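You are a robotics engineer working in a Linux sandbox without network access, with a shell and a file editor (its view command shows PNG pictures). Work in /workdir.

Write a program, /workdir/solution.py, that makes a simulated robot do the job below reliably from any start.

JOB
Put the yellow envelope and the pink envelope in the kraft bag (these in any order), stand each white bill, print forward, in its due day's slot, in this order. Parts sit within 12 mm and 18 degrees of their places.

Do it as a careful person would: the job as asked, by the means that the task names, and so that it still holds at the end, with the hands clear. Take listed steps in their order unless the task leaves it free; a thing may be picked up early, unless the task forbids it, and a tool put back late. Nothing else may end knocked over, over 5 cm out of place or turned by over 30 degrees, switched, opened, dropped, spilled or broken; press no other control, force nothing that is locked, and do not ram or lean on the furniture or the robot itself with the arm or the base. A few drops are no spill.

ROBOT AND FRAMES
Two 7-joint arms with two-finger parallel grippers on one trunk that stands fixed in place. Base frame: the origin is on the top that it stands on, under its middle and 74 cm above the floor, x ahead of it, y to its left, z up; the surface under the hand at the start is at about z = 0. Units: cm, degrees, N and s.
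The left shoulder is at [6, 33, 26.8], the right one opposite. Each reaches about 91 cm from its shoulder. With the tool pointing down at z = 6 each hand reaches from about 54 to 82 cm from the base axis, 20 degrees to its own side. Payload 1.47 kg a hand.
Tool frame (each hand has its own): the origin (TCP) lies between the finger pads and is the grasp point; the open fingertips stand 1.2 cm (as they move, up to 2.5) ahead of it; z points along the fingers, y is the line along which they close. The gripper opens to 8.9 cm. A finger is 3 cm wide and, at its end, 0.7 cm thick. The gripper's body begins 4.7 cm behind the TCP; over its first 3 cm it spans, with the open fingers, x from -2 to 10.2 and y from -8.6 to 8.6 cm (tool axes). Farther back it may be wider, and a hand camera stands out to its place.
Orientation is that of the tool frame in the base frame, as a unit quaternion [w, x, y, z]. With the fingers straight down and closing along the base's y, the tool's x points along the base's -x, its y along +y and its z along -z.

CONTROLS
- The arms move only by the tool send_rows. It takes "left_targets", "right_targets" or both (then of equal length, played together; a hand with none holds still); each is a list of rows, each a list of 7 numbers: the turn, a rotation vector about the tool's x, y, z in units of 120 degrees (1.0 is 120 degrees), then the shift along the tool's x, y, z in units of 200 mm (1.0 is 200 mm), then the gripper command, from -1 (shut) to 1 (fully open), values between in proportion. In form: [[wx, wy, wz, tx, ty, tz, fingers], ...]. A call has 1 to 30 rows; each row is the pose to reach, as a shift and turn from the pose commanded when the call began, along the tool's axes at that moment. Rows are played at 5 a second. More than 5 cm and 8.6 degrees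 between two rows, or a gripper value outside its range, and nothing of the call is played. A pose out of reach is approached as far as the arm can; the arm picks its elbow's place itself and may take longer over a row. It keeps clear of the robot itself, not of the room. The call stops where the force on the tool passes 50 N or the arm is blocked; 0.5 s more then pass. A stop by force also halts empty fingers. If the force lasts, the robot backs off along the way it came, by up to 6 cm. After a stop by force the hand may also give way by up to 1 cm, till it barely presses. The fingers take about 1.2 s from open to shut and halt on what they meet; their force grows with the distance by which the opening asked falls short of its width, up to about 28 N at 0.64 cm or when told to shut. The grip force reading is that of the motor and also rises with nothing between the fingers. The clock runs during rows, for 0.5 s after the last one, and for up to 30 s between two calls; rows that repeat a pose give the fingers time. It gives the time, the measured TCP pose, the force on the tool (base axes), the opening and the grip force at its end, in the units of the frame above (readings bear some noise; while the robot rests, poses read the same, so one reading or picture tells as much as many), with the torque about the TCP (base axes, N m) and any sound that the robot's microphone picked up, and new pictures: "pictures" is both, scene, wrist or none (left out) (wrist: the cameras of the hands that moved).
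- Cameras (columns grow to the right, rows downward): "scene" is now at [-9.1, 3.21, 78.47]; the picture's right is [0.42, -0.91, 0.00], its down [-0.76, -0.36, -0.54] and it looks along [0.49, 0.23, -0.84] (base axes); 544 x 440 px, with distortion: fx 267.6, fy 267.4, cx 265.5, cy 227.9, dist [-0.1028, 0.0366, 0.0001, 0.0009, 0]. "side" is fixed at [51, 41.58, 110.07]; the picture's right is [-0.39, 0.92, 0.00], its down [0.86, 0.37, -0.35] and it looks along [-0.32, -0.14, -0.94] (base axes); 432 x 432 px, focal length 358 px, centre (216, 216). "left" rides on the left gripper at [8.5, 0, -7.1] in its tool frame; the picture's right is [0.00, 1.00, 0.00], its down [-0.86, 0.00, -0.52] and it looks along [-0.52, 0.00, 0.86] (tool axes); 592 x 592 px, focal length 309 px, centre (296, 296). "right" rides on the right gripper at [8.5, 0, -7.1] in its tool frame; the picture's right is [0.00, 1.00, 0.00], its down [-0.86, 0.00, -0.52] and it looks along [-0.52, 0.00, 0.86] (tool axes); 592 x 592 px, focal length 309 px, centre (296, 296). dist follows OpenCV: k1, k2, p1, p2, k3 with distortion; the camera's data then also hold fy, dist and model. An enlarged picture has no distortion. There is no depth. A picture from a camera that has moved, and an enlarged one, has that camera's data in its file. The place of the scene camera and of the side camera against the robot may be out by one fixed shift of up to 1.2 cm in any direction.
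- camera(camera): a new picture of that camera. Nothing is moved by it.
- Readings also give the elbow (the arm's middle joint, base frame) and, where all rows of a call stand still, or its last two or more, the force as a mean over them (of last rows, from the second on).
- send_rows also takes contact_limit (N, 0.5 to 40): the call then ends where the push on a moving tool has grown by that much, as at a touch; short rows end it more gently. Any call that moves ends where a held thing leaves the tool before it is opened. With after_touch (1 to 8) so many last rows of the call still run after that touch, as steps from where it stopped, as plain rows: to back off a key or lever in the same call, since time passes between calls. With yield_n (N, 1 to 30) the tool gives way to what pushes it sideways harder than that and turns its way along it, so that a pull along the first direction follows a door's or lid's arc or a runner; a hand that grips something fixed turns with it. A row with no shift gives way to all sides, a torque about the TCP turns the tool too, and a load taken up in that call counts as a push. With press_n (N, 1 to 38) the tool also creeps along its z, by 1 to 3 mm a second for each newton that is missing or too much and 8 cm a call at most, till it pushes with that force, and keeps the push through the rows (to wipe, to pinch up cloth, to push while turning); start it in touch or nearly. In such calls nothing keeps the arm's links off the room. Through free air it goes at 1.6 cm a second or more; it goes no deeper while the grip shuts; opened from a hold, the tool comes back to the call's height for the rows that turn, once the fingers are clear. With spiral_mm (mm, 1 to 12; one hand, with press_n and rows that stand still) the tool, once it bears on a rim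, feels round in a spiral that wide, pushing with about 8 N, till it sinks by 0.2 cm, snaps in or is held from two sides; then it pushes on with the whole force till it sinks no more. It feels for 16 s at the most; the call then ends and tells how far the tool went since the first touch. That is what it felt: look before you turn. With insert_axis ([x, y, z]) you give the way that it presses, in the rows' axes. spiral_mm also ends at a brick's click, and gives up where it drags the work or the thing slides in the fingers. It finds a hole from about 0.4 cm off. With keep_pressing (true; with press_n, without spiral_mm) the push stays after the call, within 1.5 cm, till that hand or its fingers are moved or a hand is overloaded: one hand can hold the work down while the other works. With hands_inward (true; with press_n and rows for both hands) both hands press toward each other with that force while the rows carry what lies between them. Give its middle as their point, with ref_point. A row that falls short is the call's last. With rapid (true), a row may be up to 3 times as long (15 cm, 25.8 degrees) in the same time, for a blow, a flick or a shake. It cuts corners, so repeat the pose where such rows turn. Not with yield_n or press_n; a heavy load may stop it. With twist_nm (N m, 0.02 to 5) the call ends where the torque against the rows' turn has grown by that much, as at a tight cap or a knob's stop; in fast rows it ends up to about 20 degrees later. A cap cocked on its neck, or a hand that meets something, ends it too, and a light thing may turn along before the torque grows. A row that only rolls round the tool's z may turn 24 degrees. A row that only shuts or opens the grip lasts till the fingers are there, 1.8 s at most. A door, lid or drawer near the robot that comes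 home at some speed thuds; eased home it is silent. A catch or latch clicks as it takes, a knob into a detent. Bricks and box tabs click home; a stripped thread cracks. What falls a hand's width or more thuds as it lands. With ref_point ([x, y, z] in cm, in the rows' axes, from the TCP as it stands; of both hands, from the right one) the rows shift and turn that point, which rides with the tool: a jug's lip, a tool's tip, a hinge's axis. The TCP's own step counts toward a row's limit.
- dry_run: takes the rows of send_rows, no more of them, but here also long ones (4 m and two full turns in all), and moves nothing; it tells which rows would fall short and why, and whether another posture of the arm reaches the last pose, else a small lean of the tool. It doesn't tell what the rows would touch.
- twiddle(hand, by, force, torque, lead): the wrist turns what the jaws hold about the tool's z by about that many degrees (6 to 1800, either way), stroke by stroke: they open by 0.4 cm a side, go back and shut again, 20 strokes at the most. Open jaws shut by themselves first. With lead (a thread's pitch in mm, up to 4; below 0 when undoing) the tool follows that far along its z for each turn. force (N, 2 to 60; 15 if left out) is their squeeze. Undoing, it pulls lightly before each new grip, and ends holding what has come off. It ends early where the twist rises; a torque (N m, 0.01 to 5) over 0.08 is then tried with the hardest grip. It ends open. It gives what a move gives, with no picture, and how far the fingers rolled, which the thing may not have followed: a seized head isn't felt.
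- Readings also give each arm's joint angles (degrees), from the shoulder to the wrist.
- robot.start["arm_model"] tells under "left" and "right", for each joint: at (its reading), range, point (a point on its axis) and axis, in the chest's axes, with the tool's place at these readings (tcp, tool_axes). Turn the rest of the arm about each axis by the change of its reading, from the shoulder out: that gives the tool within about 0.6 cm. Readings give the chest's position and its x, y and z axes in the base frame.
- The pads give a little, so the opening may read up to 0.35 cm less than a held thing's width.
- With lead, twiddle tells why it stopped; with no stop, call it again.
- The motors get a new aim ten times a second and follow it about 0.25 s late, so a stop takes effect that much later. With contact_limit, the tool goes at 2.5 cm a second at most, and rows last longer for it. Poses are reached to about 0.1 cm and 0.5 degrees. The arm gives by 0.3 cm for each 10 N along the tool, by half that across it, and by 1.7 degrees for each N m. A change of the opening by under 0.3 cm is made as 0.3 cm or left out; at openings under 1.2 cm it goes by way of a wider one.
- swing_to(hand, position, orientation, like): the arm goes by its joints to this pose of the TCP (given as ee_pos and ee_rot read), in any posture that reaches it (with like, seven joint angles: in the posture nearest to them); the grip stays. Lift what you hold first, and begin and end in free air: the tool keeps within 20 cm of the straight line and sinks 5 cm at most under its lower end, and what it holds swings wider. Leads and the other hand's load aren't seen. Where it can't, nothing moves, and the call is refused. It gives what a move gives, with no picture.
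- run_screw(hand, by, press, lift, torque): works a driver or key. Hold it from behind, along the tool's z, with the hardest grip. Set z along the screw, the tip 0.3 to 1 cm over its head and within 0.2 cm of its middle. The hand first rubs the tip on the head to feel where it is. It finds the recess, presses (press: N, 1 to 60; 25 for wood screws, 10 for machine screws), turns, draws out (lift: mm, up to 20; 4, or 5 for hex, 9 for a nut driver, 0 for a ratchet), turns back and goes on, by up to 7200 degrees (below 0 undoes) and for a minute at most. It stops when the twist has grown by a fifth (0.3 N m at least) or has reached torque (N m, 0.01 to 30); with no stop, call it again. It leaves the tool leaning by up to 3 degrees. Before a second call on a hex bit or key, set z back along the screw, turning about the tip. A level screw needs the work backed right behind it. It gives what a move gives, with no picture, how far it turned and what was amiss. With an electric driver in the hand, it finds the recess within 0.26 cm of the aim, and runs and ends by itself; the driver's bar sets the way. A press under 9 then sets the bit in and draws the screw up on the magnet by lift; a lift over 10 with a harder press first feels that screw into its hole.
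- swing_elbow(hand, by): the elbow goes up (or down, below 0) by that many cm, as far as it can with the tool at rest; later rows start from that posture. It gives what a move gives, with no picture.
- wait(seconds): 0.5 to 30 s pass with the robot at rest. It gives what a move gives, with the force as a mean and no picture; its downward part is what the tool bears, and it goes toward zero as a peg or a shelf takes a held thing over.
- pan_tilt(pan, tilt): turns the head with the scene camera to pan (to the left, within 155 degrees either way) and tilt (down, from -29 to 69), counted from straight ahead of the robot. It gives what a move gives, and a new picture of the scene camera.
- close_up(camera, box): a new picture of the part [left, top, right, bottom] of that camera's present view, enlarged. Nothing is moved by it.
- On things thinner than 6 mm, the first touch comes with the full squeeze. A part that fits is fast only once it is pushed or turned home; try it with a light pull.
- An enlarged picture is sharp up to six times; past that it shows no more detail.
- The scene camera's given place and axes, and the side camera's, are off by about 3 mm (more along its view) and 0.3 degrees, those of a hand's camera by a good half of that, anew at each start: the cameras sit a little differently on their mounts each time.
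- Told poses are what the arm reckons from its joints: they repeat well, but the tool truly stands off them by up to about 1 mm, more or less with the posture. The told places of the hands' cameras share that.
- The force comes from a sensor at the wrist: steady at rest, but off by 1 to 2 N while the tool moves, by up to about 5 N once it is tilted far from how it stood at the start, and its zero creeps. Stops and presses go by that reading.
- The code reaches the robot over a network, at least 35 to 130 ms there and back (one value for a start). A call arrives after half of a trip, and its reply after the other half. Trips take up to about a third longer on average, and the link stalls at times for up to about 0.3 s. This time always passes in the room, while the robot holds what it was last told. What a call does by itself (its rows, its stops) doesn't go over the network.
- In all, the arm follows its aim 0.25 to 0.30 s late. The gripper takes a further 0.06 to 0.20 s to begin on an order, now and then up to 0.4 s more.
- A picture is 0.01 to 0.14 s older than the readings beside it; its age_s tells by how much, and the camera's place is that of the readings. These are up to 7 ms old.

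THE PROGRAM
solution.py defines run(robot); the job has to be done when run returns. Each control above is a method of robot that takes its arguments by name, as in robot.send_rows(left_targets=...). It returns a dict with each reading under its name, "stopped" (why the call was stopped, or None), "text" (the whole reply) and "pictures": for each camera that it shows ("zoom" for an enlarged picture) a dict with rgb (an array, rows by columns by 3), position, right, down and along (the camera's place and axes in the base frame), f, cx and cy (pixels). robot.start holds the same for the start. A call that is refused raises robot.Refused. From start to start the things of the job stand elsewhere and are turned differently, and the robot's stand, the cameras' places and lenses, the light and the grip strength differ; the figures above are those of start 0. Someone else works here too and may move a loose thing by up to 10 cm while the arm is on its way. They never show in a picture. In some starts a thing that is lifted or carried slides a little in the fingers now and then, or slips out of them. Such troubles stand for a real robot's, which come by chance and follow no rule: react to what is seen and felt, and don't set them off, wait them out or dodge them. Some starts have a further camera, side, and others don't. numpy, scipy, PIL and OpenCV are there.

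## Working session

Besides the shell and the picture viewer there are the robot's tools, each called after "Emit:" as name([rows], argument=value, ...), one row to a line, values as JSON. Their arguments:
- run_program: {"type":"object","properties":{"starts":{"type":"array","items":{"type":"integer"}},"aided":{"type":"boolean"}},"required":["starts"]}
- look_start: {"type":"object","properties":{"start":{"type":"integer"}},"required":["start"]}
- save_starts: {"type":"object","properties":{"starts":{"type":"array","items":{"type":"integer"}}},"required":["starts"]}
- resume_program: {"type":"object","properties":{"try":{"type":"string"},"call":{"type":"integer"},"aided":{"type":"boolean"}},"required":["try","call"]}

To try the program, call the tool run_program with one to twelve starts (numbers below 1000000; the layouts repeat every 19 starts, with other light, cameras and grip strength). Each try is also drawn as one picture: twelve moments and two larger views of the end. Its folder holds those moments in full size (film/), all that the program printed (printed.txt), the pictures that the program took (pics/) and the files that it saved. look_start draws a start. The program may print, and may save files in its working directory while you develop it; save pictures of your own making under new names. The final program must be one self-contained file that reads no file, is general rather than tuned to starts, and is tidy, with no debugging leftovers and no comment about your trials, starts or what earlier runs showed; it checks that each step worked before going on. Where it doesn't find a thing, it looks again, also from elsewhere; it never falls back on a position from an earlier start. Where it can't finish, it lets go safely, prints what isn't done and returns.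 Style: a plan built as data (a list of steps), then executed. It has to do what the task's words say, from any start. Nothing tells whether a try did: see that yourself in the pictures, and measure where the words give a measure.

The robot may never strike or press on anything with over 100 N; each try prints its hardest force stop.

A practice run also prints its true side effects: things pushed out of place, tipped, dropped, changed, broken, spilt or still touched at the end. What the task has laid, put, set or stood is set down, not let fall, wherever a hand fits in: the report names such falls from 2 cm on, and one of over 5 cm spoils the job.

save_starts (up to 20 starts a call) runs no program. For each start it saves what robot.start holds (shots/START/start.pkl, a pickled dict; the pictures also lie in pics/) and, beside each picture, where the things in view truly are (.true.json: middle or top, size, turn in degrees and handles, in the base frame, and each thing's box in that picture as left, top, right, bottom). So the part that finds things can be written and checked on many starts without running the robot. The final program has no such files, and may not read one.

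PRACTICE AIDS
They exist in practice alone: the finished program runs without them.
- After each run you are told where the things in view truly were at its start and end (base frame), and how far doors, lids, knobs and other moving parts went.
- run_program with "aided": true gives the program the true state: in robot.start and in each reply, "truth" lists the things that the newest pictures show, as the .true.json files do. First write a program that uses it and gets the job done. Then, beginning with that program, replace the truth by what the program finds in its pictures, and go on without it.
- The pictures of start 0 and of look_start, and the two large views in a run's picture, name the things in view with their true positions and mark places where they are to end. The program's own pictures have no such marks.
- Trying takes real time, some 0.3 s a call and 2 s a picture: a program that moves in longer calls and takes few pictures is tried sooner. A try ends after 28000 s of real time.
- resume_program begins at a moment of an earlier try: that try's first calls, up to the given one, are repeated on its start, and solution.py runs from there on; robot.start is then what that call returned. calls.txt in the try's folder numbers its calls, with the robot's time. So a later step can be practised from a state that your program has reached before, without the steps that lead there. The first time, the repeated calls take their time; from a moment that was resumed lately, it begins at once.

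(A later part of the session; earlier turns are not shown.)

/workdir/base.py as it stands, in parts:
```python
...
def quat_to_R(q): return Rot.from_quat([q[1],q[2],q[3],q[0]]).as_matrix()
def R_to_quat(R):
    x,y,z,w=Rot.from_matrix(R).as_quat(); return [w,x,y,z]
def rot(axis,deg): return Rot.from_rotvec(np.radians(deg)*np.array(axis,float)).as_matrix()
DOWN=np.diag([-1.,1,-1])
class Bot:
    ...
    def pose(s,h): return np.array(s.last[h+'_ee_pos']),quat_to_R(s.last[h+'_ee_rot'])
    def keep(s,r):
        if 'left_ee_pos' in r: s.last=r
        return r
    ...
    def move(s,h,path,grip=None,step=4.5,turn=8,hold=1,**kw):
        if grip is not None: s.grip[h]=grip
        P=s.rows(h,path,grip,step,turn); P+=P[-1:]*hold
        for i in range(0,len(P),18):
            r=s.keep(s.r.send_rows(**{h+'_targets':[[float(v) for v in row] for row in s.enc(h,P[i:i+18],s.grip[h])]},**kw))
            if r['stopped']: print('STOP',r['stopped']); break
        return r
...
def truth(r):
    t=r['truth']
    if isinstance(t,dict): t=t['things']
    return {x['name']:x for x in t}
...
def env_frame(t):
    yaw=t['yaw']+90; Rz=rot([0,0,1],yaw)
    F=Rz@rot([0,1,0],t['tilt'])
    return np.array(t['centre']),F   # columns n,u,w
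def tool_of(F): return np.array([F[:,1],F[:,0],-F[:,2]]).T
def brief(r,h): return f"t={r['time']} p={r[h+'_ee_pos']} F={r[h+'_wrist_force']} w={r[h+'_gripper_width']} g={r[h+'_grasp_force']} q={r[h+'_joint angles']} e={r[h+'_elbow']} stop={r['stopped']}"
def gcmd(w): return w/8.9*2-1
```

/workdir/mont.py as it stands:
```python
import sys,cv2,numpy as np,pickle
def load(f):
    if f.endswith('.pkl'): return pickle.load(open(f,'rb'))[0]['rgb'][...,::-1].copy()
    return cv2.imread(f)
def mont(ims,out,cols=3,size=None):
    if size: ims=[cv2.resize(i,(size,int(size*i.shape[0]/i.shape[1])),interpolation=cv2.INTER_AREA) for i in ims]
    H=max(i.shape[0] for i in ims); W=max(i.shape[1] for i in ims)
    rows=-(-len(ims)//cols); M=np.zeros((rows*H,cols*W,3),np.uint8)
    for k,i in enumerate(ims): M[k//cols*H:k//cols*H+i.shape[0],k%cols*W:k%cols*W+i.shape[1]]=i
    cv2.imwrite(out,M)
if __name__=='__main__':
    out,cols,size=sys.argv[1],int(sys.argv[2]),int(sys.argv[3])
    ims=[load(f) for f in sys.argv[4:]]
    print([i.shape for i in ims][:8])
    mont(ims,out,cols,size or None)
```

View /workdir/my/m.png

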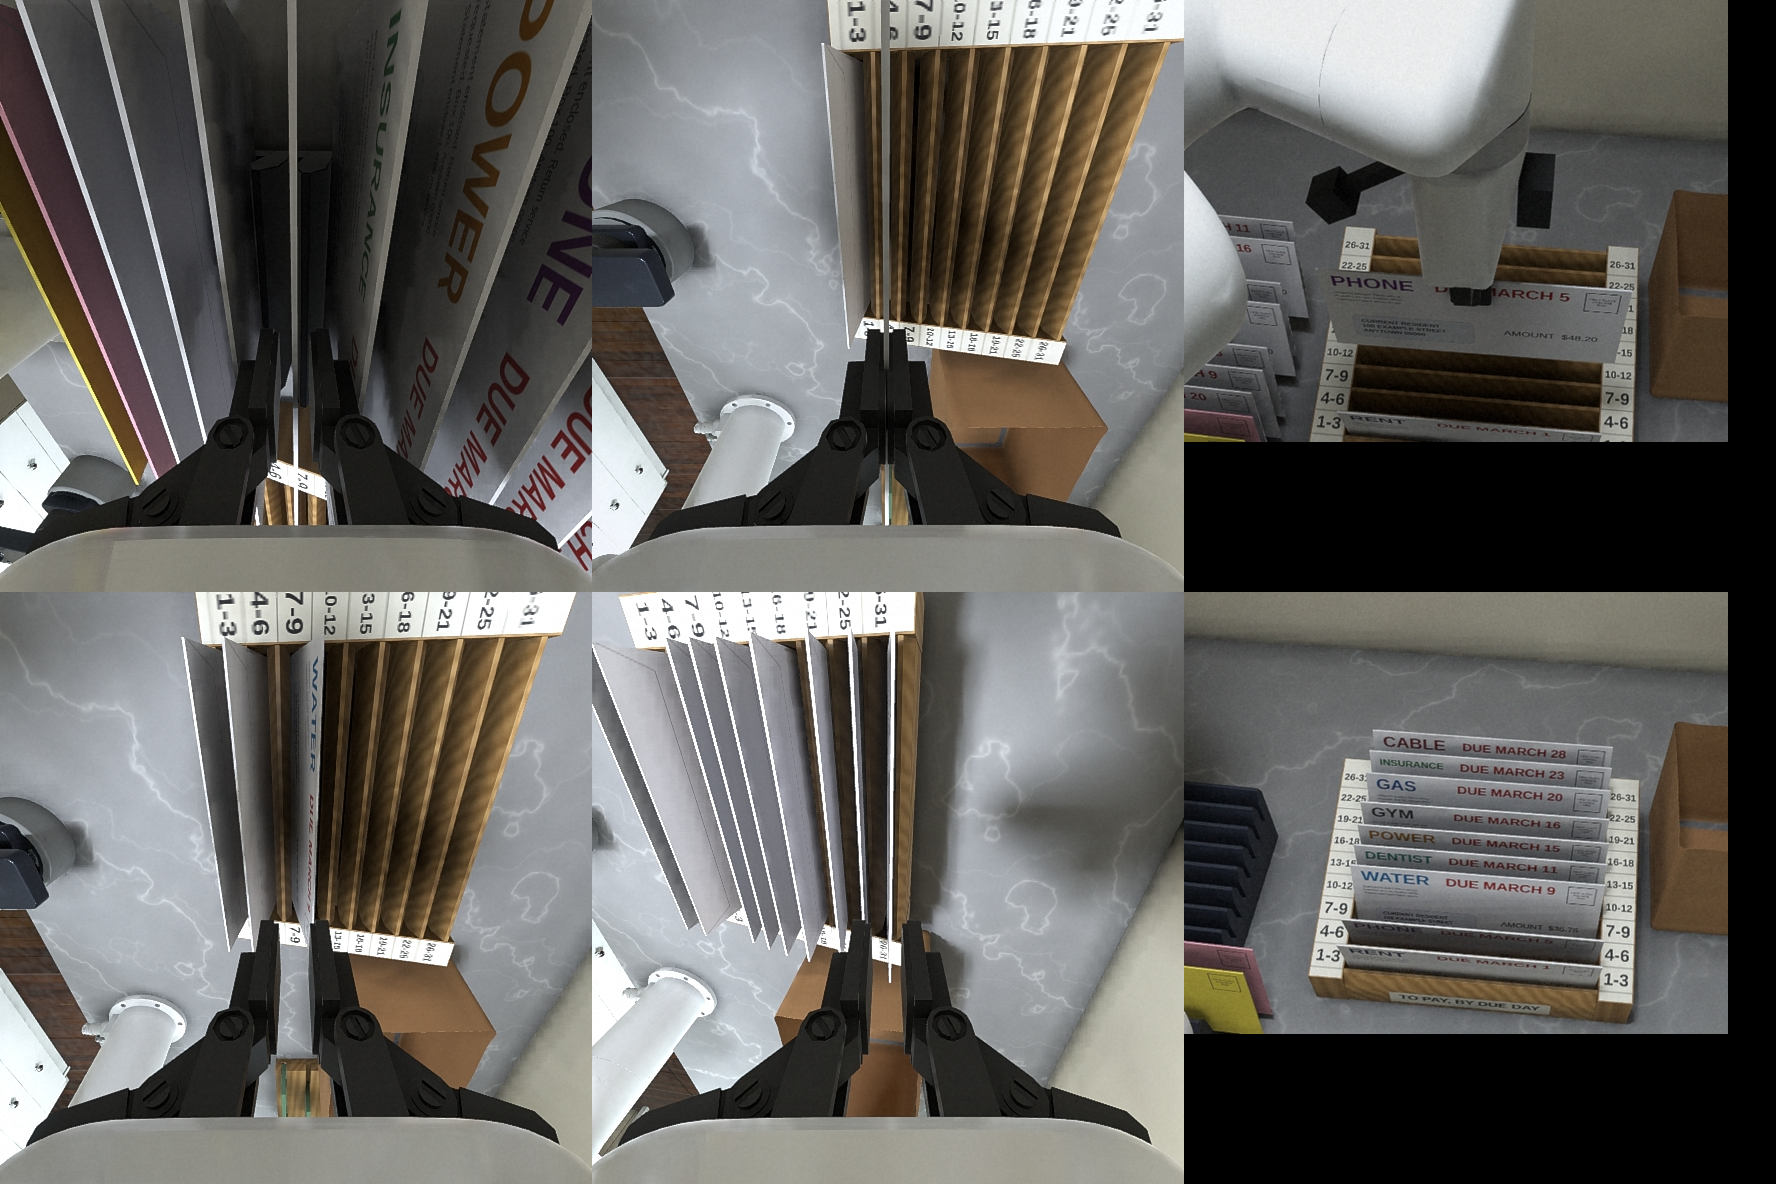

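```bash
cd /workdir/runs/003_start3; python3 - <<'E'
import pickle,numpy as np,cv2,sys
sys.path.insert(0,'../..')
from base import *
from mont import mont
def rect(p,o,a,b,ra,rb,res):
    A,B=np.meshgrid(np.arange(*ra,res),np.arange(*rb,res))
    d=o+A[...,None]*a+B[...,None]*b-p['position']
    u=d@p['right']/(d@p['along'])*p['f']+p['cx']-.5; v=d@p['down']/(d@p['along'])*p['f']+p['cy']-.5
    im=cv2.remap(p['rgb'][...,::-1],u.astype(np.float32),v.astype(np.float32),cv2.INTER_CUBIC)
    im=(255*(im/255.)**0.6).astype(np.uint8)
    for x in range(int(ra[0])+1,int(ra[1])): 
        i=int((x-ra[0])/res); cv2.line(im,(i,0),(i,im.shape[0]),(0,255,255) if x%5==0 else (0,160,160)); cv2.putText(im,str(x),(i,12),0,0.4,(0,0,255))
    for y in range(int(rb[0])+1,int(rb[1])): 
        i=int((y-rb[0])/res); cv2.line(im,(0,i),(im.shape[1],i),(0,255,255) if y%5==0 else (0,160,160)); cv2.putText(im,str(y),(0,i),0,0.4,(0,0,255))
    return im
p,l,_=pickle.load(open('fr.pkl','rb')); R=quat_to_R(l['left_ee_rot']); o=np.array(l['left_ee_pos']); print(l['left_gripper_width'],p['position'],o)
a=rect(p,o-R[:,0]*0.8,R[:,1],R[:,2],(-8,8),(-8,4),0.02)
p,l,_=pickle.load(open('../004_start3/cars1.pkl','rb'))
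p,l,_=pickle.load(open('fs.pkl','rb')); R=quat_to_R(l['left_ee_rot']); o=np.array(l['left_ee_pos'])
b=rect(p,o,R[:,0],R[:,2],(-10,14),(-14,4),0.03)
mont([a,b],'../../my/m.png',2)
E
```

```text
1.27 [ 37.68 -10.84  34.07] [35.85 13.02 29.95]
```

View /workdir/my/m.png

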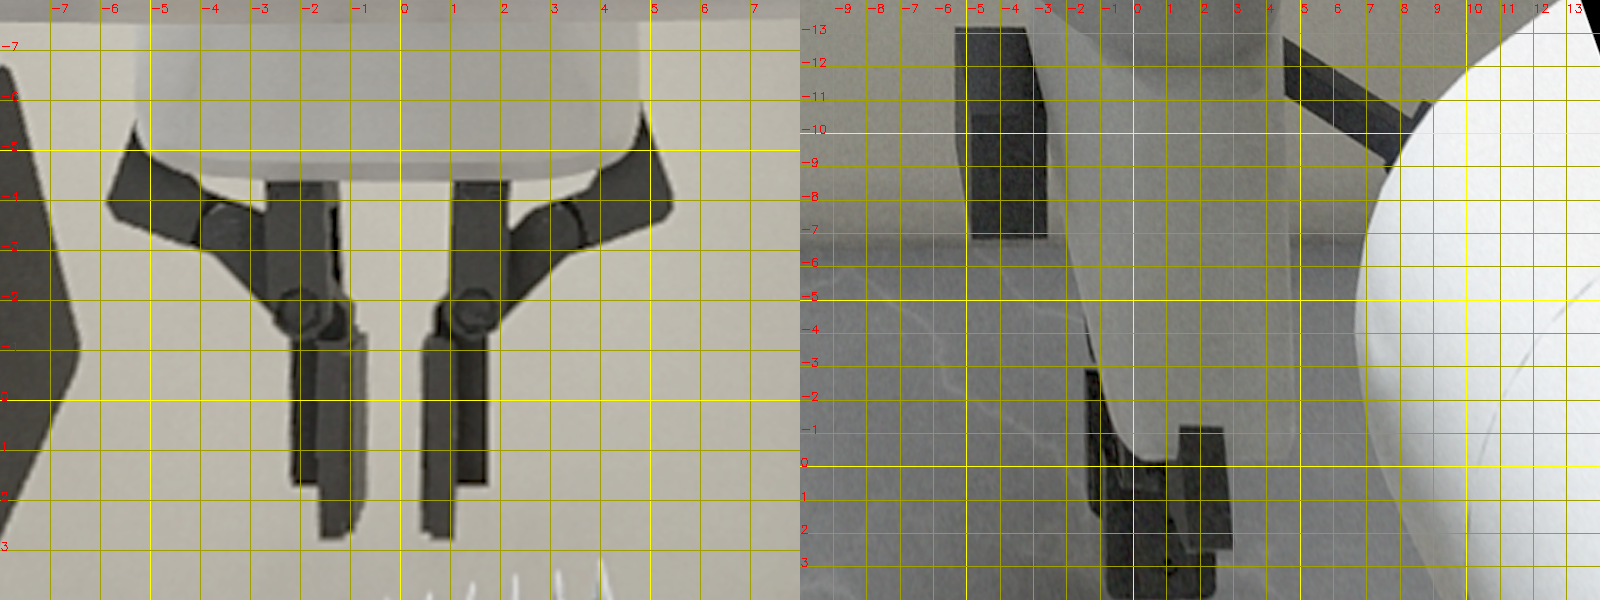

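Emit:
save_starts(starts=[19,20,21,22,23,24,25,26,27,28,29,30,31,32,33,34,35,36,37,1003])

```text
shots/19: start.pkl, pics/000_scene.true.json, pics/000_right.true.json, pics/000_left.true.json, pics/000_side.true.json
shots/20: start.pkl, pics/000_scene.true.json, pics/000_right.true.json, pics/000_left.true.json, pics/000_side.true.json
shots/21: start.pkl, pics/000_scene.true.json, pics/000_right.true.json, pics/000_left.true.json, pics/000_side.true.json
shots/22: start.pkl, pics/000_scene.true.json, pics/000_right.true.json, pics/000_left.true.json, pics/000_side.true.json
shots/23: start.pkl, pics/000_scene.true.json, pics/000_right.true.json, pics/000_left.true.json, pics/000_side.true.json
shots/24: start.pkl, pics/000_scene.true.json, pics/000_right.true.json, pics/000_left.true.json, pics/000_side.true.json
shots/25: start.pkl, pics/000_scene.true.json, pics/000_right.true.json, pics/000_left.true.json, pics/000_side.true.json
shots/26: start.pkl, pics/000_scene.true.json, pics/000_right.true.json, pics/000_left.true.json, pics/000_side.true.json
shots/27: start.pkl, pics/000_scene.true.json, pics/000_right.true.json, pics/000_left.true.json, pics/000_side.true.json
shots/28: start.pkl, pics/000_scene.true.json, pics/000_right.true.json, pics/000_left.true.json, pics/000_side.true.json
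shots/29: start.pkl, pics/000_scene.true.json, pics/000_right.true.json, pics/000_left.true.json, pics/000_side.true.json
shots/30: start.pkl, pics/000_scene.true.json, pics/000_right.true.json, pics/000_left.true.json, pics/000_side.true.json
shots/31: start.pkl, pics/000_scene.true.json, pics/000_right.true.json, pics/000_left.true.json, pics/000_side.true.json
shots/32: start.pkl, pics/000_scene.true.json, pics/000_right.true.json, pics/000_left.true.json, pics/000_side.true.json
shots/33: start.pkl, pics/000_scene.true.json, pics/000_right.true.json, pics/000_left.true.json, pics/000_side.true.json
shots/34: start.pkl, pics/000_scene.true.json, pics/000_right.true.json, pics/000_left.true.json, pics/000_side.true.json
shots/35: start.pkl, pics/000_scene.true.json, pics/000_right.true.json, pics/000_left.true.json, pics/000_side.true.json
shots/36: start.pkl, pics/000_scene.true.json, pics/000_right.true.json, pics/000_left.true.json, pics/000_side.true.json
shots/37: start.pkl, pics/000_scene.true.json, pics/000_right.true.json, pics/000_left.true.json, pics/000_side.true.json
shots/1003: start.pkl, pics/000_scene.true.json, pics/000_right.true.json, pics/000_left.true.json, pics/000_side.true.json
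```

```bash
cd /workdir; python3 - <<'E'
import json,glob,pickle
for s in list(range(19,38))+[1003]:
    d=pickle.load(open(f'shots/{s}/start.pkl','rb'))
    th={}
    for f in glob.glob(f'shots/{s}/pics/*.true.json'):
        for t in json.load(open(f))['things']: th[t['name']]=t
    env=[t for n,t in th.items() if t.get('size')==[24.1,0.2,10.5]]
    env.sort(key=lambda t:t['centre'][2])
    print(s,s%19,[round(v) for v in d['left_ee_pos']],[round(v) for v in d['right_ee_pos']],'side' in d['pictures'],env[0]['centre'][:2],env[0]['yaw'],''.join(t['name'][:2] for t in env)=='yepigawacareinpophgyde',[round(v) for v in d['left_joint angles']],[round(v) for v in d['right_joint angles']], round(d['pictures']['left']['f']), d['pictures']['left']['rgb'].shape[0], round(d['pictures']['scene']['f']),d['pictures']['scene']['rgb'].shape[:2])
E
```

```text
19 0 [30, 45, 39] [39, 2, 41] True [10.2, 57.8] -115.0 True [-42, -39, 9, 123, 6, 96, 146] [41, 3, 6, 83, 0, 94, -134] 309 592 238 (440, 544)
20 1 [35, 41, 39] [32, 3, 47] True [27.3, 43.9] -108.0 True [-54, -37, 25, 118, 15, 96, 148] [49, 0, 5, 77, 0, 103, -126] 309 592 262 (440, 544)
21 2 [35, 50, 39] [39, 2, 39] True [27.5, 43.3] -88.0 True [-44, -26, 10, 114, 4, 92, 145] [43, 3, 4, 88, 0, 90, -133] 309 592 276 (440, 544)
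22 3 [36, 44, 38] [32, 5, 39] True [20.3, 36.8] -92.0 True [-58, -35, 25, 119, 14, 93, 144] [51, -3, 5, 93, 0, 89, -124] 309 592 251 (440, 544)
23 4 [38, 50, 42] [32, 5, 41] True [18.8, 34.6] -82.0 True [-47, -20, 14, 105, 5, 95, 147] [51, -2, 5, 89, 0, 93, -124] 309 592 238 (440, 544)
24 5 [38, 39, 42] [43, -33, 36] True [17.1, 33.3] -92.0 True [-45, -30, 23, 111, 11, 98, 156] [-64, -33, 46, 115, 23, 90, 157] 309 592 291 (440, 544)
25 6 [27, 38, 48] [32, 3, 43] True [26.1, 27.9] -70.0 True [-41, -42, 12, 108, 9, 114, 152] [49, -4, 4, 87, 0, 97, -126] 309 592 250 (440, 544)
26 7 [35, 50, 42] [32, 4, 48] True [36.9, 34.9] -86.0 True [-56, -26, 17, 110, 8, 96, 141] [47, 3, 9, 72, -1, 105, -124] 309 592 238 (440, 544)
27 8 [42, 44, 48] [32, 5, 43] True [17.5, 33.0] -82.0 True [-30, -14, 10, 89, 2, 104, 161] [51, -1, 5, 85, 0, 96, -124] 309 592 270 (440, 544)
28 9 [31, 35, 42] [32, 1, 45] True [20.7, 33.7] -83.0 True [-50, -47, 23, 118, 17, 106, 150] [48, -4, 5, 84, 0, 100, -128] 309 592 287 (440, 544)
29 10 [30, 35, 40] [39, 7, 35] True [21.2, 32.4] -104.0 True [-50, -50, 23, 123, 18, 103, 149] [46, 7, 5, 88, -1, 85, -129] 309 592 257 (440, 544)
30 11 [7, 62, 43] [32, 5, 44] True [15.5, 59.6] -96.0 True [-79, -31, -6, 111, -3, 100, 95] [51, 0, 4, 81, 0, 98, -124] 309 592 228 (440, 544)
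31 12 [31, 42, 44] [32, 2, 46] True [16.2, 48.7] -92.0 True [-41, -37, 12, 113, 7, 103, 150] [47, -3, 6, 82, 0, 101, -127] 309 592 273 (440, 544)
32 13 [28, 37, 43] [32, 2, 44] True [32.7, 31.7] -98.0 True [-36, -46, 13, 119, 9, 106, 156] [49, -4, 5, 86, 0, 98, -127] 309 592 296 (440, 544)
33 14 [34, 40, 44] [32, 2, 45] True [36.9, 39.1] -83.0 True [-56, -37, 23, 111, 14, 104, 147] [49, -4, 4, 84, 0, 99, -127] 309 592 295 (440, 544)
34 15 [27, 28, 43] [32, 4, 43] True [15.1, 59.6] -94.0 True [59, -51, -20, 120, -16, 109, -139] [50, -2, 5, 87, 0, 95, -125] 309 592 234 (440, 544)
35 16 [28, 37, 48] [32, 5, 39] True [18.7, 25.3] -89.0 True [-45, -42, 15, 107, 11, 114, 151] [51, -2, 5, 92, 0, 90, -124] 309 592 243 (440, 544)
36 17 [37, 40, 44] [39, 2, 41] True [33.3, 28.9] -85.0 True [-59, -32, 29, 107, 16, 102, 149] [43, 3, 4, 84, 0, 93, -133] 309 592 227 (440, 544)
37 18 [30, 44, 43] [31, 6, 43] True [19.3, 30.9] -87.0 True [-54, -39, 16, 114, 10, 103, 141] [51, 0, 5, 84, 0, 96, -123] 309 592 268 (440, 544)
1003 15 [7, 62, 43] [39, 3, 41] True [15.1, 59.6] -94.0 True [-81, -32, -5, 112, -2, 99, 94] [43, 4, 4, 81, 0, 94, -132] 309 592 312 (440, 544)
```

```bash
cd /workdir; cat > kin.py <<'E'
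class Arm:
    """Kinematics of one arm from the model that the robot gives."""
    def __init__(s,model,chest):
        s.at=np.array(model['at']); s.pt=np.array(model['point'])+chest; s.ax=np.array(model['axis']); s.ax/=np.linalg.norm(s.ax,axis=1)[:,None]
        s.tcp=np.array(model['tcp'])+chest; s.R=Rot.from_matrix(np.array(model['tool_axes']).T).as_matrix(); s.lim=np.array(model['range'])
    def fk(s,q):
        R=np.eye(3); t=np.zeros(3); pts=[]; axs=[]
        for i in range(7):
            pts.append(R@s.pt[i]+t); axs.append(R@s.ax[i])
            Q=rot(s.ax[i],q[i]-s.at[i]); t=R@(s.pt[i]-Q@s.pt[i])+t; R=R@Q
        return R@s.tcp+t,R@s.R,np.array(pts),np.array(axs)
    def ik(s,p,R,q0,w=np.ones(7),it=60):
        q=np.array(q0,float)
        for _ in range(it):
            pp,RR,pts,axs=s.fk(q)
            e=np.r_[(p-pp)/30,Rot.from_matrix(R@RR.T).as_rotvec()]
            J=np.vstack([np.cross(axs,pp-pts).T/30,axs.T])*w
            dq=w*(J.T@np.linalg.solve(J@J.T+1e-3*np.eye(6),e)); dq*=min(1,0.3/max(1e-9,np.abs(dq).max()))
            q=np.clip(q+np.degrees(dq),s.lim[:,0]+3,s.lim[:,1]-3)
            if np.linalg.norm(e)<1e-4: break
        return q,np.linalg.norm(e)
E
cat > proto.py <<'E'
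def run(robot):
    b=Bot(robot); T=truth(robot.start)
    arms={h:Arm(robot.start['arm_model'][h],np.array(robot.start['chest position'])) for h in('left','right')}
    held={}; prev={}
    k0=b.keep
    def keep(r):
        k0(r)
        if 'truth' in r:
            for n,t in truth(r).items():
                c=np.array(t['centre'])
                if n in held:
                    h=held[n]; p,R=b.pose(h); rel=R.T@(c-p); z=t['foot_top_z']
                    cur=np.r_[rel,z[1]-z[0]]
                    if ('rel',n) in prev and np.abs(cur-prev['rel',n]).max()>0.3: print('EVENT slip',n,r['time'],np.round(prev['rel',n],1),np.round(cur,1),t['centre'],t['tilt'],t['yaw'],r[h+'_gripper_width'],r['stopped'])
                    prev['rel',n]=cur
                elif n in T and np.abs(c-T[n]['centre']).max()>0.45: print('EVENT move',n,r['time'],T[n]['centre'],'->',t['centre'],T[n].get('yaw'),t.get('yaw'),t.get('tilt'),'hands',r['left_ee_pos'],r['right_ee_pos'])
                T[n]=t
            print('Q',r['time'],r['left_joint angles'],r['right_joint angles'])
            for l in r['text'].split('\n'):
                if any(w in l for w in('sound','reach','heard','left the','slid','slip')): print('TEXT',r['time'],l)
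        return r
    b.keep=keep
    Rr=rot([0,0,1],-90)@DOWN
    def swing(h,p,R,q0):
        q,e=arms[h].ik(np.array(p,float),R,q0)
        b.keep(robot.swing_to(hand=h,position=[float(v) for v in p],orientation=[float(v) for v in R_to_quat(R)],like=[float(v) for v in q]))
    swing('right',[36,-30,38],Rr,[10,-30,0,120,0,90,-80])
    swing('left',[32,30,38],Rr,[-10,-35,5,125,0,90,85])
    b.keep(robot.camera(camera='scene')); b.keep(robot.camera(camera='left'))
    org=np.array(T['bill organizer']['centre'])
    def pick(h,n):
        for _ in range(3):
            c,F=env_frame(T[n]); R=tool_of(F); w=F[:,2]; top=c+5.25*w
            p,R0=b.pose(h)
            b.move(h,[(top+w*(30-top[2]),R)],grip=gcmd(0.75),hold=3)
            r=b.move(h,[(top+w*4,R)],hold=2)
            if np.linalg.norm(c-T[n]['centre'])<0.2: break
            b.move(h,[(top+w*(30-top[2]),R)])
        r=b.move(h,[(top,R)],contact_limit=4); print('PICK',n,np.round(top,2),brief(r,h))
        p,_=b.pose(h)
        r=b.move(h,[(p,R)],grip=-1); held[n]=h; prev.pop(('rel',n),None)
        r=b.move(h,[(p+w*6,R)]); r=b.move(h,[(top+w*(30-top[2]),R)])
        return n in held and r[h+'_gripper_width']>0.05
    def offs(h,n):
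        p,R=b.pose(h); return R.T@(np.array(T[n]['centre'])-p)
    def stand(h,n,k):
        F2=rot([0,1,0],7); R2=tool_of(F2); w2=F2[:,2]
        org=np.array(T['bill organizer']['centre'])
        piv=np.array([org[0]-9.65+2.4*k,org[1],2.4+0.5*k])
        p,R=b.pose(h); goal=piv+w2*(30-piv[2])
        r=b.move(h,[((p+goal)/2,R2)]); r=b.move(h,[(goal,R2)])
        if r[h+'_gripper_width']<0.05: return False
        o=offs(h,n); piv[1]-=o[0]
        r=b.move(h,[(piv+w2*(15+o[2]-5.25),R2)])
        r=b.move(h,[(piv+w2*7,R2)],contact_limit=3); print('STAND',n,k,brief(r,h))
        p,_=b.pose(h); held.pop(n)
        r=b.move(h,[(p,R2)],grip=gcmd(0.8))
        r=b.move(h,[(p+w2*4,R2)],step=1.5); r=b.move(h,[(p+w2*(30-p[2]),R2)]); print('  stood',T[n]['centre'],T[n]['tilt'])
        return True
    def bag(h,n,side):
        F2=rot([0,1,0],3*side); R2=tool_of(F2); w2=F2[:,2]
        for _ in range(3):
            c=np.array(T['kraft bag']['centre']); tcp=np.array([c[0]+side*0.9,c[1],10.8])
            r=b.move(h,[(tcp+w2*19.5,R2)])
            if np.linalg.norm(c-T['kraft bag']['centre'])<0.2: break
        if r[h+'_gripper_width']<0.05: return False
        o=offs(h,n); tcp[1]-=o[0]
        r=b.move(h,[(tcp+w2*19.5,R2),(tcp+w2*6,R2)]); r=b.move(h,[(tcp-w2*1,R2)],contact_limit=3); print('BAG',n,brief(r,h),T[n])
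        p,_=b.pose(h); held.pop(n)
        r=b.move(h,[(p,R2)],grip=gcmd(0.8))
        r=b.move(h,[(p+w2*4,R2)],step=1.5); r=b.move(h,[(p+w2*(30-p[2]),R2)]); b.keep(robot.camera(camera=h)); print('  bagged',T[n],T['kraft bag']['centre'])
        return True
    def fail(n):
        print('LOST',n,T[n]); held.pop(n,None); b.keep(robot.camera(camera='scene'))
    for n,side in(('yellow envelope',1),('pink envelope',-1)):
        if not(pick('left',n) and stand('left',n,1)): fail(n); continue
        b.move('left',[([32,max(30,org[1]+30),34],Rr)])
        if not(pick('right',n) and bag('right',n,side)): fail(n)
        b.move('right',[([36,min(-30,org[1]-32),36],Rr)])
    for k,n in enumerate(['rent','phone','water','dentist','power','gym','gas','insurance','cable']):
        n+=' bill'
        if not(pick('left',n) and stand('left',n,k)): fail(n)
E
cat base.py kin.py proto.py > solution.py
```

```text
(no output)
```

Emit:
run_program(starts=[5,11], aided=true)

```text
start 5: the program crashed; ended at 7 s after 3 calls; force stops 0; side effects: none; picture: runs/006_start5/film.png
truly, at the start (base frame, cm): yellow envelope middle [17.1, 33.3, 6.4], turned -92.0 degrees; kraft bag middle [32.8, -32.5, 6.4]; pink envelope middle [19.3, 33.0, 6.8], turned -92.0 degrees; rent bill middle [28.1, 33.3, 8.4], turned -92.0 degrees; phone bill middle [34.7, 32.8, 9.6], turned -92.0 degrees; water bill middle [23.7, 32.9, 7.6], turned -92.0 degrees; dentist bill middle [39.1, 32.8, 10.4], turned -92.0 degrees; power bill middle [32.5, 32.9, 9.2], turned -92.0 degrees; gym bill middle [36.9, 32.2, 10.0], turned -92.0 degrees; gas bill middle [21.6, 33.5, 7.2], turned -92.0 degrees; insurance bill middle [30.3, 32.5, 8.8], turned -92.0 degrees; cable bill middle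 [25.9, 32.9, 8.0], turned -92.0 degrees; top panel middle [32.7, -61.5, 6.6], turned -90.0 degrees; short upright middle [18.9, -55.2, 3.6], turned -90.0 degrees; back panel middle [28.1, -61.5, 3.6], turned -90.0 degrees; short upright middle [23.5, -61.5, 3.6], turned -90.0 degrees
truly, at the end (base frame, cm): yellow envelope middle [17.1, 33.3, 6.4], turned -92.0 degrees; kraft bag middle [32.8, -32.5, 6.4]; pink envelope middle [19.3, 33.0, 6.8], turned -92.0 degrees; rent bill middle [28.1, 33.3, 8.4], turned -92.0 degrees; phone bill middle [34.7, 32.8, 9.6], turned -92.0 degrees; water bill middle [23.7, 32.9, 7.6], turned -92.0 degrees; dentist bill middle [39.1, 32.8, 10.4], turned -92.0 degrees; power bill middle [32.5, 32.9, 9.2], turned -92.0 degrees; gym bill middle [36.9, 32.2, 10.0], turned -92.0 degrees; gas bill middle [21.6, 33.5, 7.2], turned -92.0 degrees; insurance bill middle [30.3, 32.5, 8.8], turned -92.0 degrees; cable bill middle [25.9, 32.9, 8.0], turned -92.0 degrees; letter holder middle [27.5, 32.9, 4.9], turned -92.0 degrees; top panel middle [32.7, -61.5, 6.6], turned -90.0 degrees
Q 4.8 [-51.2, -37.3, 16.4, 107.2, 10.4, 108.6, 145.3] [9.8, -33.3, -2.9, 122.0, -1.4, 91.0, -82.5]
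Q 6.7 [-8.4, -41.1, 8.9, 126.2, 5.9, 94.7, 88.9] [9.8, -33.3, -2.8, 122.1, -1.4, 91.0, -82.4]
Traceback (most recent call last):
  File "solution.py", line 105, in run
    b.keep(robot.camera(camera='scene')); b.keep(robot.camera(camera='left'))
    ~~~~~~^^^^^^^^^^^^^^^^^^^^^^^^^^^^^^
  File "solution.py", line 94, in keep
    print('Q',r['time'],r['left_joint angles'],r['right_joint angles'])
              ~^^^^^^^^
KeyError: 'time'

start 11: the program crashed; ended at 4 s after 3 calls; force stops 0; side effects: none; picture: runs/006_start11/film.png
truly, at the start (base frame, cm): yellow envelope middle [15.5, 59.6, 6.4], turned -96.0 degrees; kraft bag middle [42.8, -7.5, 6.4]; pink envelope middle [17.7, 59.1, 6.8], turned -96.0 degrees; rent bill middle [26.5, 58.8, 8.4], turned -96.0 degrees; phone bill middle [33.0, 58.0, 9.6], turned -96.0 degrees; water bill middle [22.1, 58.8, 7.6], turned -96.0 degrees; dentist bill middle [37.4, 57.7, 10.4], turned -96.0 degrees; power bill middle [30.8, 58.2, 9.2], turned -96.0 degrees; gym bill middle [35.2, 57.3, 10.0], turned -96.0 degrees; gas bill middle [19.9, 59.6, 7.2], turned -96.0 degrees; insurance bill middle [28.6, 57.9, 8.8], turned -96.0 degrees; cable bill middle [24.3, 58.7, 8.0], turned -96.0 degrees; letter holder middle [25.8, 58.6, 4.9], turned -96.0 degrees
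truly, at the end (base frame, cm): yellow envelope middle [15.5, 59.6, 6.4], turned -96.0 degrees; kraft bag middle [42.8, -7.5, 6.4]; pink envelope middle [17.7, 59.1, 6.8], turned -96.0 degrees; rent bill middle [26.5, 58.8, 8.4], turned -96.0 degrees; phone bill middle [33.0, 58.0, 9.6], turned -96.0 degrees; water bill middle [22.1, 58.8, 7.6], turned -96.0 degrees; dentist bill middle [37.4, 57.7, 10.4], turned -96.0 degrees; power bill middle [30.8, 58.2, 9.2], turned -96.0 degrees; gym bill middle [35.2, 57.3, 10.0], turned -96.0 degrees; gas bill middle [19.9, 59.6, 7.2], turned -96.0 degrees; insurance bill middle [28.6, 57.9, 8.8], turned -96.0 degrees; cable bill middle [24.3, 58.7, 8.0], turned -96.0 degrees; top panel middle [42.7, -36.5, 6.6], turned -90.0 degrees; bill organizer middle [35.8, 25.0, 5.0], turned -90.0 degrees; back panel middle [38.1, -36.5, 3.6], turned -90.0 degrees; short upright middle [33.5, -36.5, 3.6], turned -90.0 degrees
Q 1.8 [-76.5, -34.8, -7.9, 121.9, -4.6, 92.6, 96.7] [9.9, -33.0, -2.9, 121.8, -1.6, 91.1, -82.3]
EVENT move short upright 3.9 [28.9, -30.2, 3.6] -> [33.5, -36.5, 3.6] -90.0 -90.0 0 hands [31.98, 29.97, 37.97] [35.98, -30.04, 37.98]
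Q 3.9 [-8.0, -41.2, 8.7, 126.4, 5.7, 94.5, 89.1] [10.0, -33.1, -2.9, 121.9, -1.6, 91.2, -82.4]
Traceback (most recent call last):
  File "solution.py", line 105, in run
    b.keep(robot.camera(camera='scene')); b.keep(robot.camera(camera='left'))
    ~~~~~~^^^^^^^^^^^^^^^^^^^^^^^^^^^^^^
  File "solution.py", line 94, in keep
    print('Q',r['time'],r['left_joint angles'],r['right_joint angles'])
              ~^^^^^^^^
KeyError: 'time'
```

```bash
cd /workdir; sed -i "s/        if 'truth' in r:/        if 'truth' in r and 'time' not in r: r={**b.last,'truth':r['truth'],'text':''}\n        if 'truth' in r:/; s/elif n in T and np.abs/elif n in T and n!='short upright' and np.abs/" proto.py; cat base.py kin.py proto.py > solution.py
```

```text
(no output)
```

Emit:
run_program(starts=[5,11], aided=true)

```text
start 5: the program crashed; ended at 7 s after 4 calls; force stops 0; side effects: none; picture: runs/007_start5/film.png
truly, at the start (base frame, cm): yellow envelope middle [17.1, 33.3, 6.4], turned -92.0 degrees; kraft bag middle [32.8, -32.5, 6.4]; pink envelope middle [19.3, 33.0, 6.8], turned -92.0 degrees; rent bill middle [28.1, 33.3, 8.4], turned -92.0 degrees; phone bill middle [34.7, 32.8, 9.6], turned -92.0 degrees; water bill middle [23.7, 32.9, 7.6], turned -92.0 degrees; dentist bill middle [39.1, 32.8, 10.4], turned -92.0 degrees; power bill middle [32.5, 32.9, 9.2], turned -92.0 degrees; gym bill middle [36.9, 32.2, 10.0], turned -92.0 degrees; gas bill middle [21.6, 33.5, 7.2], turned -92.0 degrees; insurance bill middle [30.3, 32.5, 8.8], turned -92.0 degrees; cable bill middle [25.9, 32.9, 8.0], turned -92.0 degrees; top panel middle [32.7, -61.5, 6.6], turned -90.0 degrees; short upright middle [18.9, -55.2, 3.6], turned -90.0 degrees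; back panel middle [28.1, -61.5, 3.6], turned -90.0 degrees; short upright middle [23.5, -61.5, 3.6], turned -90.0 degrees
truly, at the end (base frame, cm): yellow envelope middle [17.1, 33.3, 6.4], turned -92.0 degrees; kraft bag middle [32.8, -32.5, 6.4]; pink envelope middle [19.3, 33.0, 6.8], turned -92.0 degrees; rent bill middle [28.1, 33.3, 8.4], turned -92.0 degrees; phone bill middle [34.7, 32.8, 9.6], turned -92.0 degrees; water bill middle [23.7, 32.9, 7.6], turned -92.0 degrees; dentist bill middle [39.1, 32.8, 10.4], turned -92.0 degrees; power bill middle [32.5, 32.9, 9.2], turned -92.0 degrees; gym bill middle [36.9, 32.2, 10.0], turned -92.0 degrees; gas bill middle [21.6, 33.5, 7.2], turned -92.0 degrees; insurance bill middle [30.3, 32.5, 8.8], turned -92.0 degrees; cable bill middle [25.9, 32.9, 8.0], turned -92.0 degrees; letter holder middle [27.5, 32.9, 4.9], turned -92.0 degrees; top panel middle [32.7, -61.5, 6.6], turned -90.0 degrees
Q 4.8 [-51.2, -37.3, 16.4, 107.2, 10.4, 108.6, 145.3] [9.8, -33.3, -2.9, 122.0, -1.4, 91.0, -82.5]
Q 6.7 [-8.4, -41.1, 8.9, 126.2, 5.9, 94.7, 88.9] [9.8, -33.3, -2.8, 122.1, -1.4, 91.0, -82.4]
Q 6.7 [-8.4, -41.1, 8.9, 126.2, 5.9, 94.7, 88.9] [9.8, -33.3, -2.8, 122.1, -1.4, 91.0, -82.4]
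Q 6.7 [-8.4, -41.1, 8.9, 126.2, 5.9, 94.7, 88.9] [9.8, -33.3, -2.8, 122.1, -1.4, 91.0, -82.4]
Traceback (most recent call last):
  File "solution.py", line 107, in run
    org=np.array(T['bill organizer']['centre'])
                 ~^^^^^^^^^^^^^^^^^^
KeyError: 'bill organizer'

start 11: the program ran to its end; ended at 304 s after 177 calls; force stops 0; side effects: none; picture: runs/007_start11/film.png
truly, at the start (base frame, cm): yellow envelope middle [15.5, 59.6, 6.4], turned -96.0 degrees; kraft bag middle [42.8, -7.5, 6.4]; pink envelope middle [17.7, 59.1, 6.8], turned -96.0 degrees; rent bill middle [26.5, 58.8, 8.4], turned -96.0 degrees; phone bill middle [33.0, 58.0, 9.6], turned -96.0 degrees; water bill middle [22.1, 58.8, 7.6], turned -96.0 degrees; dentist bill middle [37.4, 57.7, 10.4], turned -96.0 degrees; power bill middle [30.8, 58.2, 9.2], turned -96.0 degrees; gym bill middle [35.2, 57.3, 10.0], turned -96.0 degrees; gas bill middle [19.9, 59.6, 7.2], turned -96.0 degrees; insurance bill middle [28.6, 57.9, 8.8], turned -96.0 degrees; cable bill middle [24.3, 58.7, 8.0], turned -96.0 degrees; letter holder middle [25.8, 58.6, 4.9], turned -96.0 degrees
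truly, at the end (base frame, cm): yellow envelope middle [45.4, -7.4, 0.1], turned -90.0 degrees; kraft bag middle [43.2, -6.7, 6.4]; pink envelope middle [41.2, -6.7, 0.2], turned -90.0 degrees; rent bill middle [26.9, 24.9, 6.4], turned -90.0 degrees; phone bill middle [29.2, 25.0, 6.9], turned -90.0 degrees; water bill middle [31.6, 24.9, 7.4], turned -90.0 degrees; dentist bill middle [34.0, 24.9, 7.9], turned -90.0 degrees; power bill middle [36.4, 25.0, 8.4], turned -90.0 degrees; gym bill middle [38.8, 25.0, 8.9], turned -90.0 degrees; gas bill middle [41.2, 25.0, 9.4], turned -90.0 degrees; insurance bill middle [43.6, 25.0, 9.9], turned -90.0 degrees; cable bill middle [46.0, 25.1, 10.4], turned -90.0 degrees; bill organizer middle [35.8, 25.0, 5.0], turned -90.0 degrees; top panel middle [42.7, -36.5, 6.6], turned -90.0 degrees; back panel middle [38.1, -36.5, 3.6], turned -90.0 degrees; short upright middle [33.5, -36.5, 3.6], turned -90.0 degrees
 g=23.9 q=[-7.4, -4.4, 18.4, 133.7, 3.3, 57.6, 98.9] e=[8.91, 31.7, 56.41] stop=stopped in row 2 (left hand): the force on the tool changed by as much as was asked; the commanded pose now lies on the row's line, as far along as the tool got
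Q 277.8 [-7.4, -4.8, 18.5, 134.1, 3.1, 57.1, 99.1] [2.1, -34.0, 2.6, 125.7, 1.2, 88.1, -85.7]
Q 279.2 [-7.5, -7.0, 17.8, 129.3, 3.7, 64.4, 98.2] [2.1, -34.0, 2.6, 125.7, 1.2, 88.1, -85.7]
Q 280.5 [-7.7, -8.5, 16.9, 112.9, 3.6, 82.2, 98.2] [2.1, -34.0, 2.6, 125.7, 1.2, 88.1, -85.7]
  stood [43.6, 25.0, 9.9] 9
Q 283.5 [-25.0, -23.5, -15.4, 126.8, -13.1, 83.6, 47.8] [2.1, -34.0, 2.6, 125.7, 1.2, 88.1, -85.7]
Q 285.1 [-27.0, -20.9, -19.1, 145.3, -16.2, 62.1, 47.8] [2.1, -34.0, 2.6, 125.7, 1.2, 88.1, -85.7]
Q 287.5 [-27.7, -17.2, -20.5, 149.6, -17.0, 54.1, 48.2] [2.1, -34.0, 2.6, 125.7, 1.2, 88.1, -85.7]
PICK cable bill [25.21 58.6  13.17] t=287.5 p=[25.24, 58.59, 13.13] F=[-0.1, 0.1, -0.3] w=0.79 g=0.1 q=[-27.7, -17.2, -20.5, 149.6, -17.0, 54.1, 48.2] e=[1.59, 32.79, 56.2] stop=None
Q 288.5 [-27.8, -17.3, -20.4, 149.7, -17.4, 54.0, 48.2] [2.1, -34.0, 2.6, 125.7, 1.2, 88.1, -85.7]
Q 289.7 [-26.9, -22.0, -18.0, 143.1, -15.8, 65.3, 48.0] [2.1, -34.0, 2.6, 125.7, 1.2, 88.1, -85.7]
Q 291.1 [-25.6, -23.2, -14.7, 126.4, -13.0, 83.7, 47.5] [2.1, -34.0, 2.6, 125.7, 1.2, 88.1, -85.7]
Q 293.0 [-17.2, -22.5, 2.9, 126.3, -0.8, 82.8, 75.6] [2.1, -34.0, 2.6, 125.7, 1.2, 88.1, -85.7]
Q 294.9 [-8.6, -4.3, 17.8, 108.9, 2.6, 82.0, 98.6] [2.1, -34.0, 2.6, 125.7, 1.2, 88.1, -85.7]
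Q 296.1 [-8.0, -3.1, 18.0, 121.7, 2.2, 68.3, 99.1] [2.2, -34.0, 2.6, 125.7, 1.2, 88.1, -85.7]
Q 299.6 [-7.5, -0.4, 18.1, 128.6, 1.5, 58.8, 99.8] [2.2, -34.0, 2.6, 125.7, 1.2, 88.1, -85.7]
STOP stopped in row 2 (left hand): the force on the tool changed by as much as was asked; the commanded pose now lies on the row's line, as far along as the tool got
STAND cable bill 8 t=299.6 p=[46.49, 25.02, 15.61] F=[-0.1, 0.4, 0.2] w=0.16 g=24.1 q=[-7.5, -0.4, 18.1, 128.6, 1.5, 58.8, 99.8] e=[10.91, 32.0, 56.1] stop=stopped in row 2 (left hand): the force on the tool changed by as much as was asked; the commanded pose now lies on the row's line, as far along as the tool got
Q 301.1 [-7.7, -0.6, 18.0, 128.9, 2.1, 58.5, 99.2] [2.2, -34.0, 2.6, 125.7, 1.2, 88.1, -85.7]
Q 302.4 [-7.6, -2.7, 17.7, 124.1, 2.1, 65.5, 99.1] [2.2, -34.0, 2.6, 125.7, 1.2, 88.1, -85.7]
Q 303.8 [-7.5, -3.9, 17.1, 108.2, 2.2, 82.5, 99.1] [2.2, -34.0, 2.6, 125.7, 1.2, 88.1, -85.7]
  stood [46.0, 25.1, 10.4] 9
```

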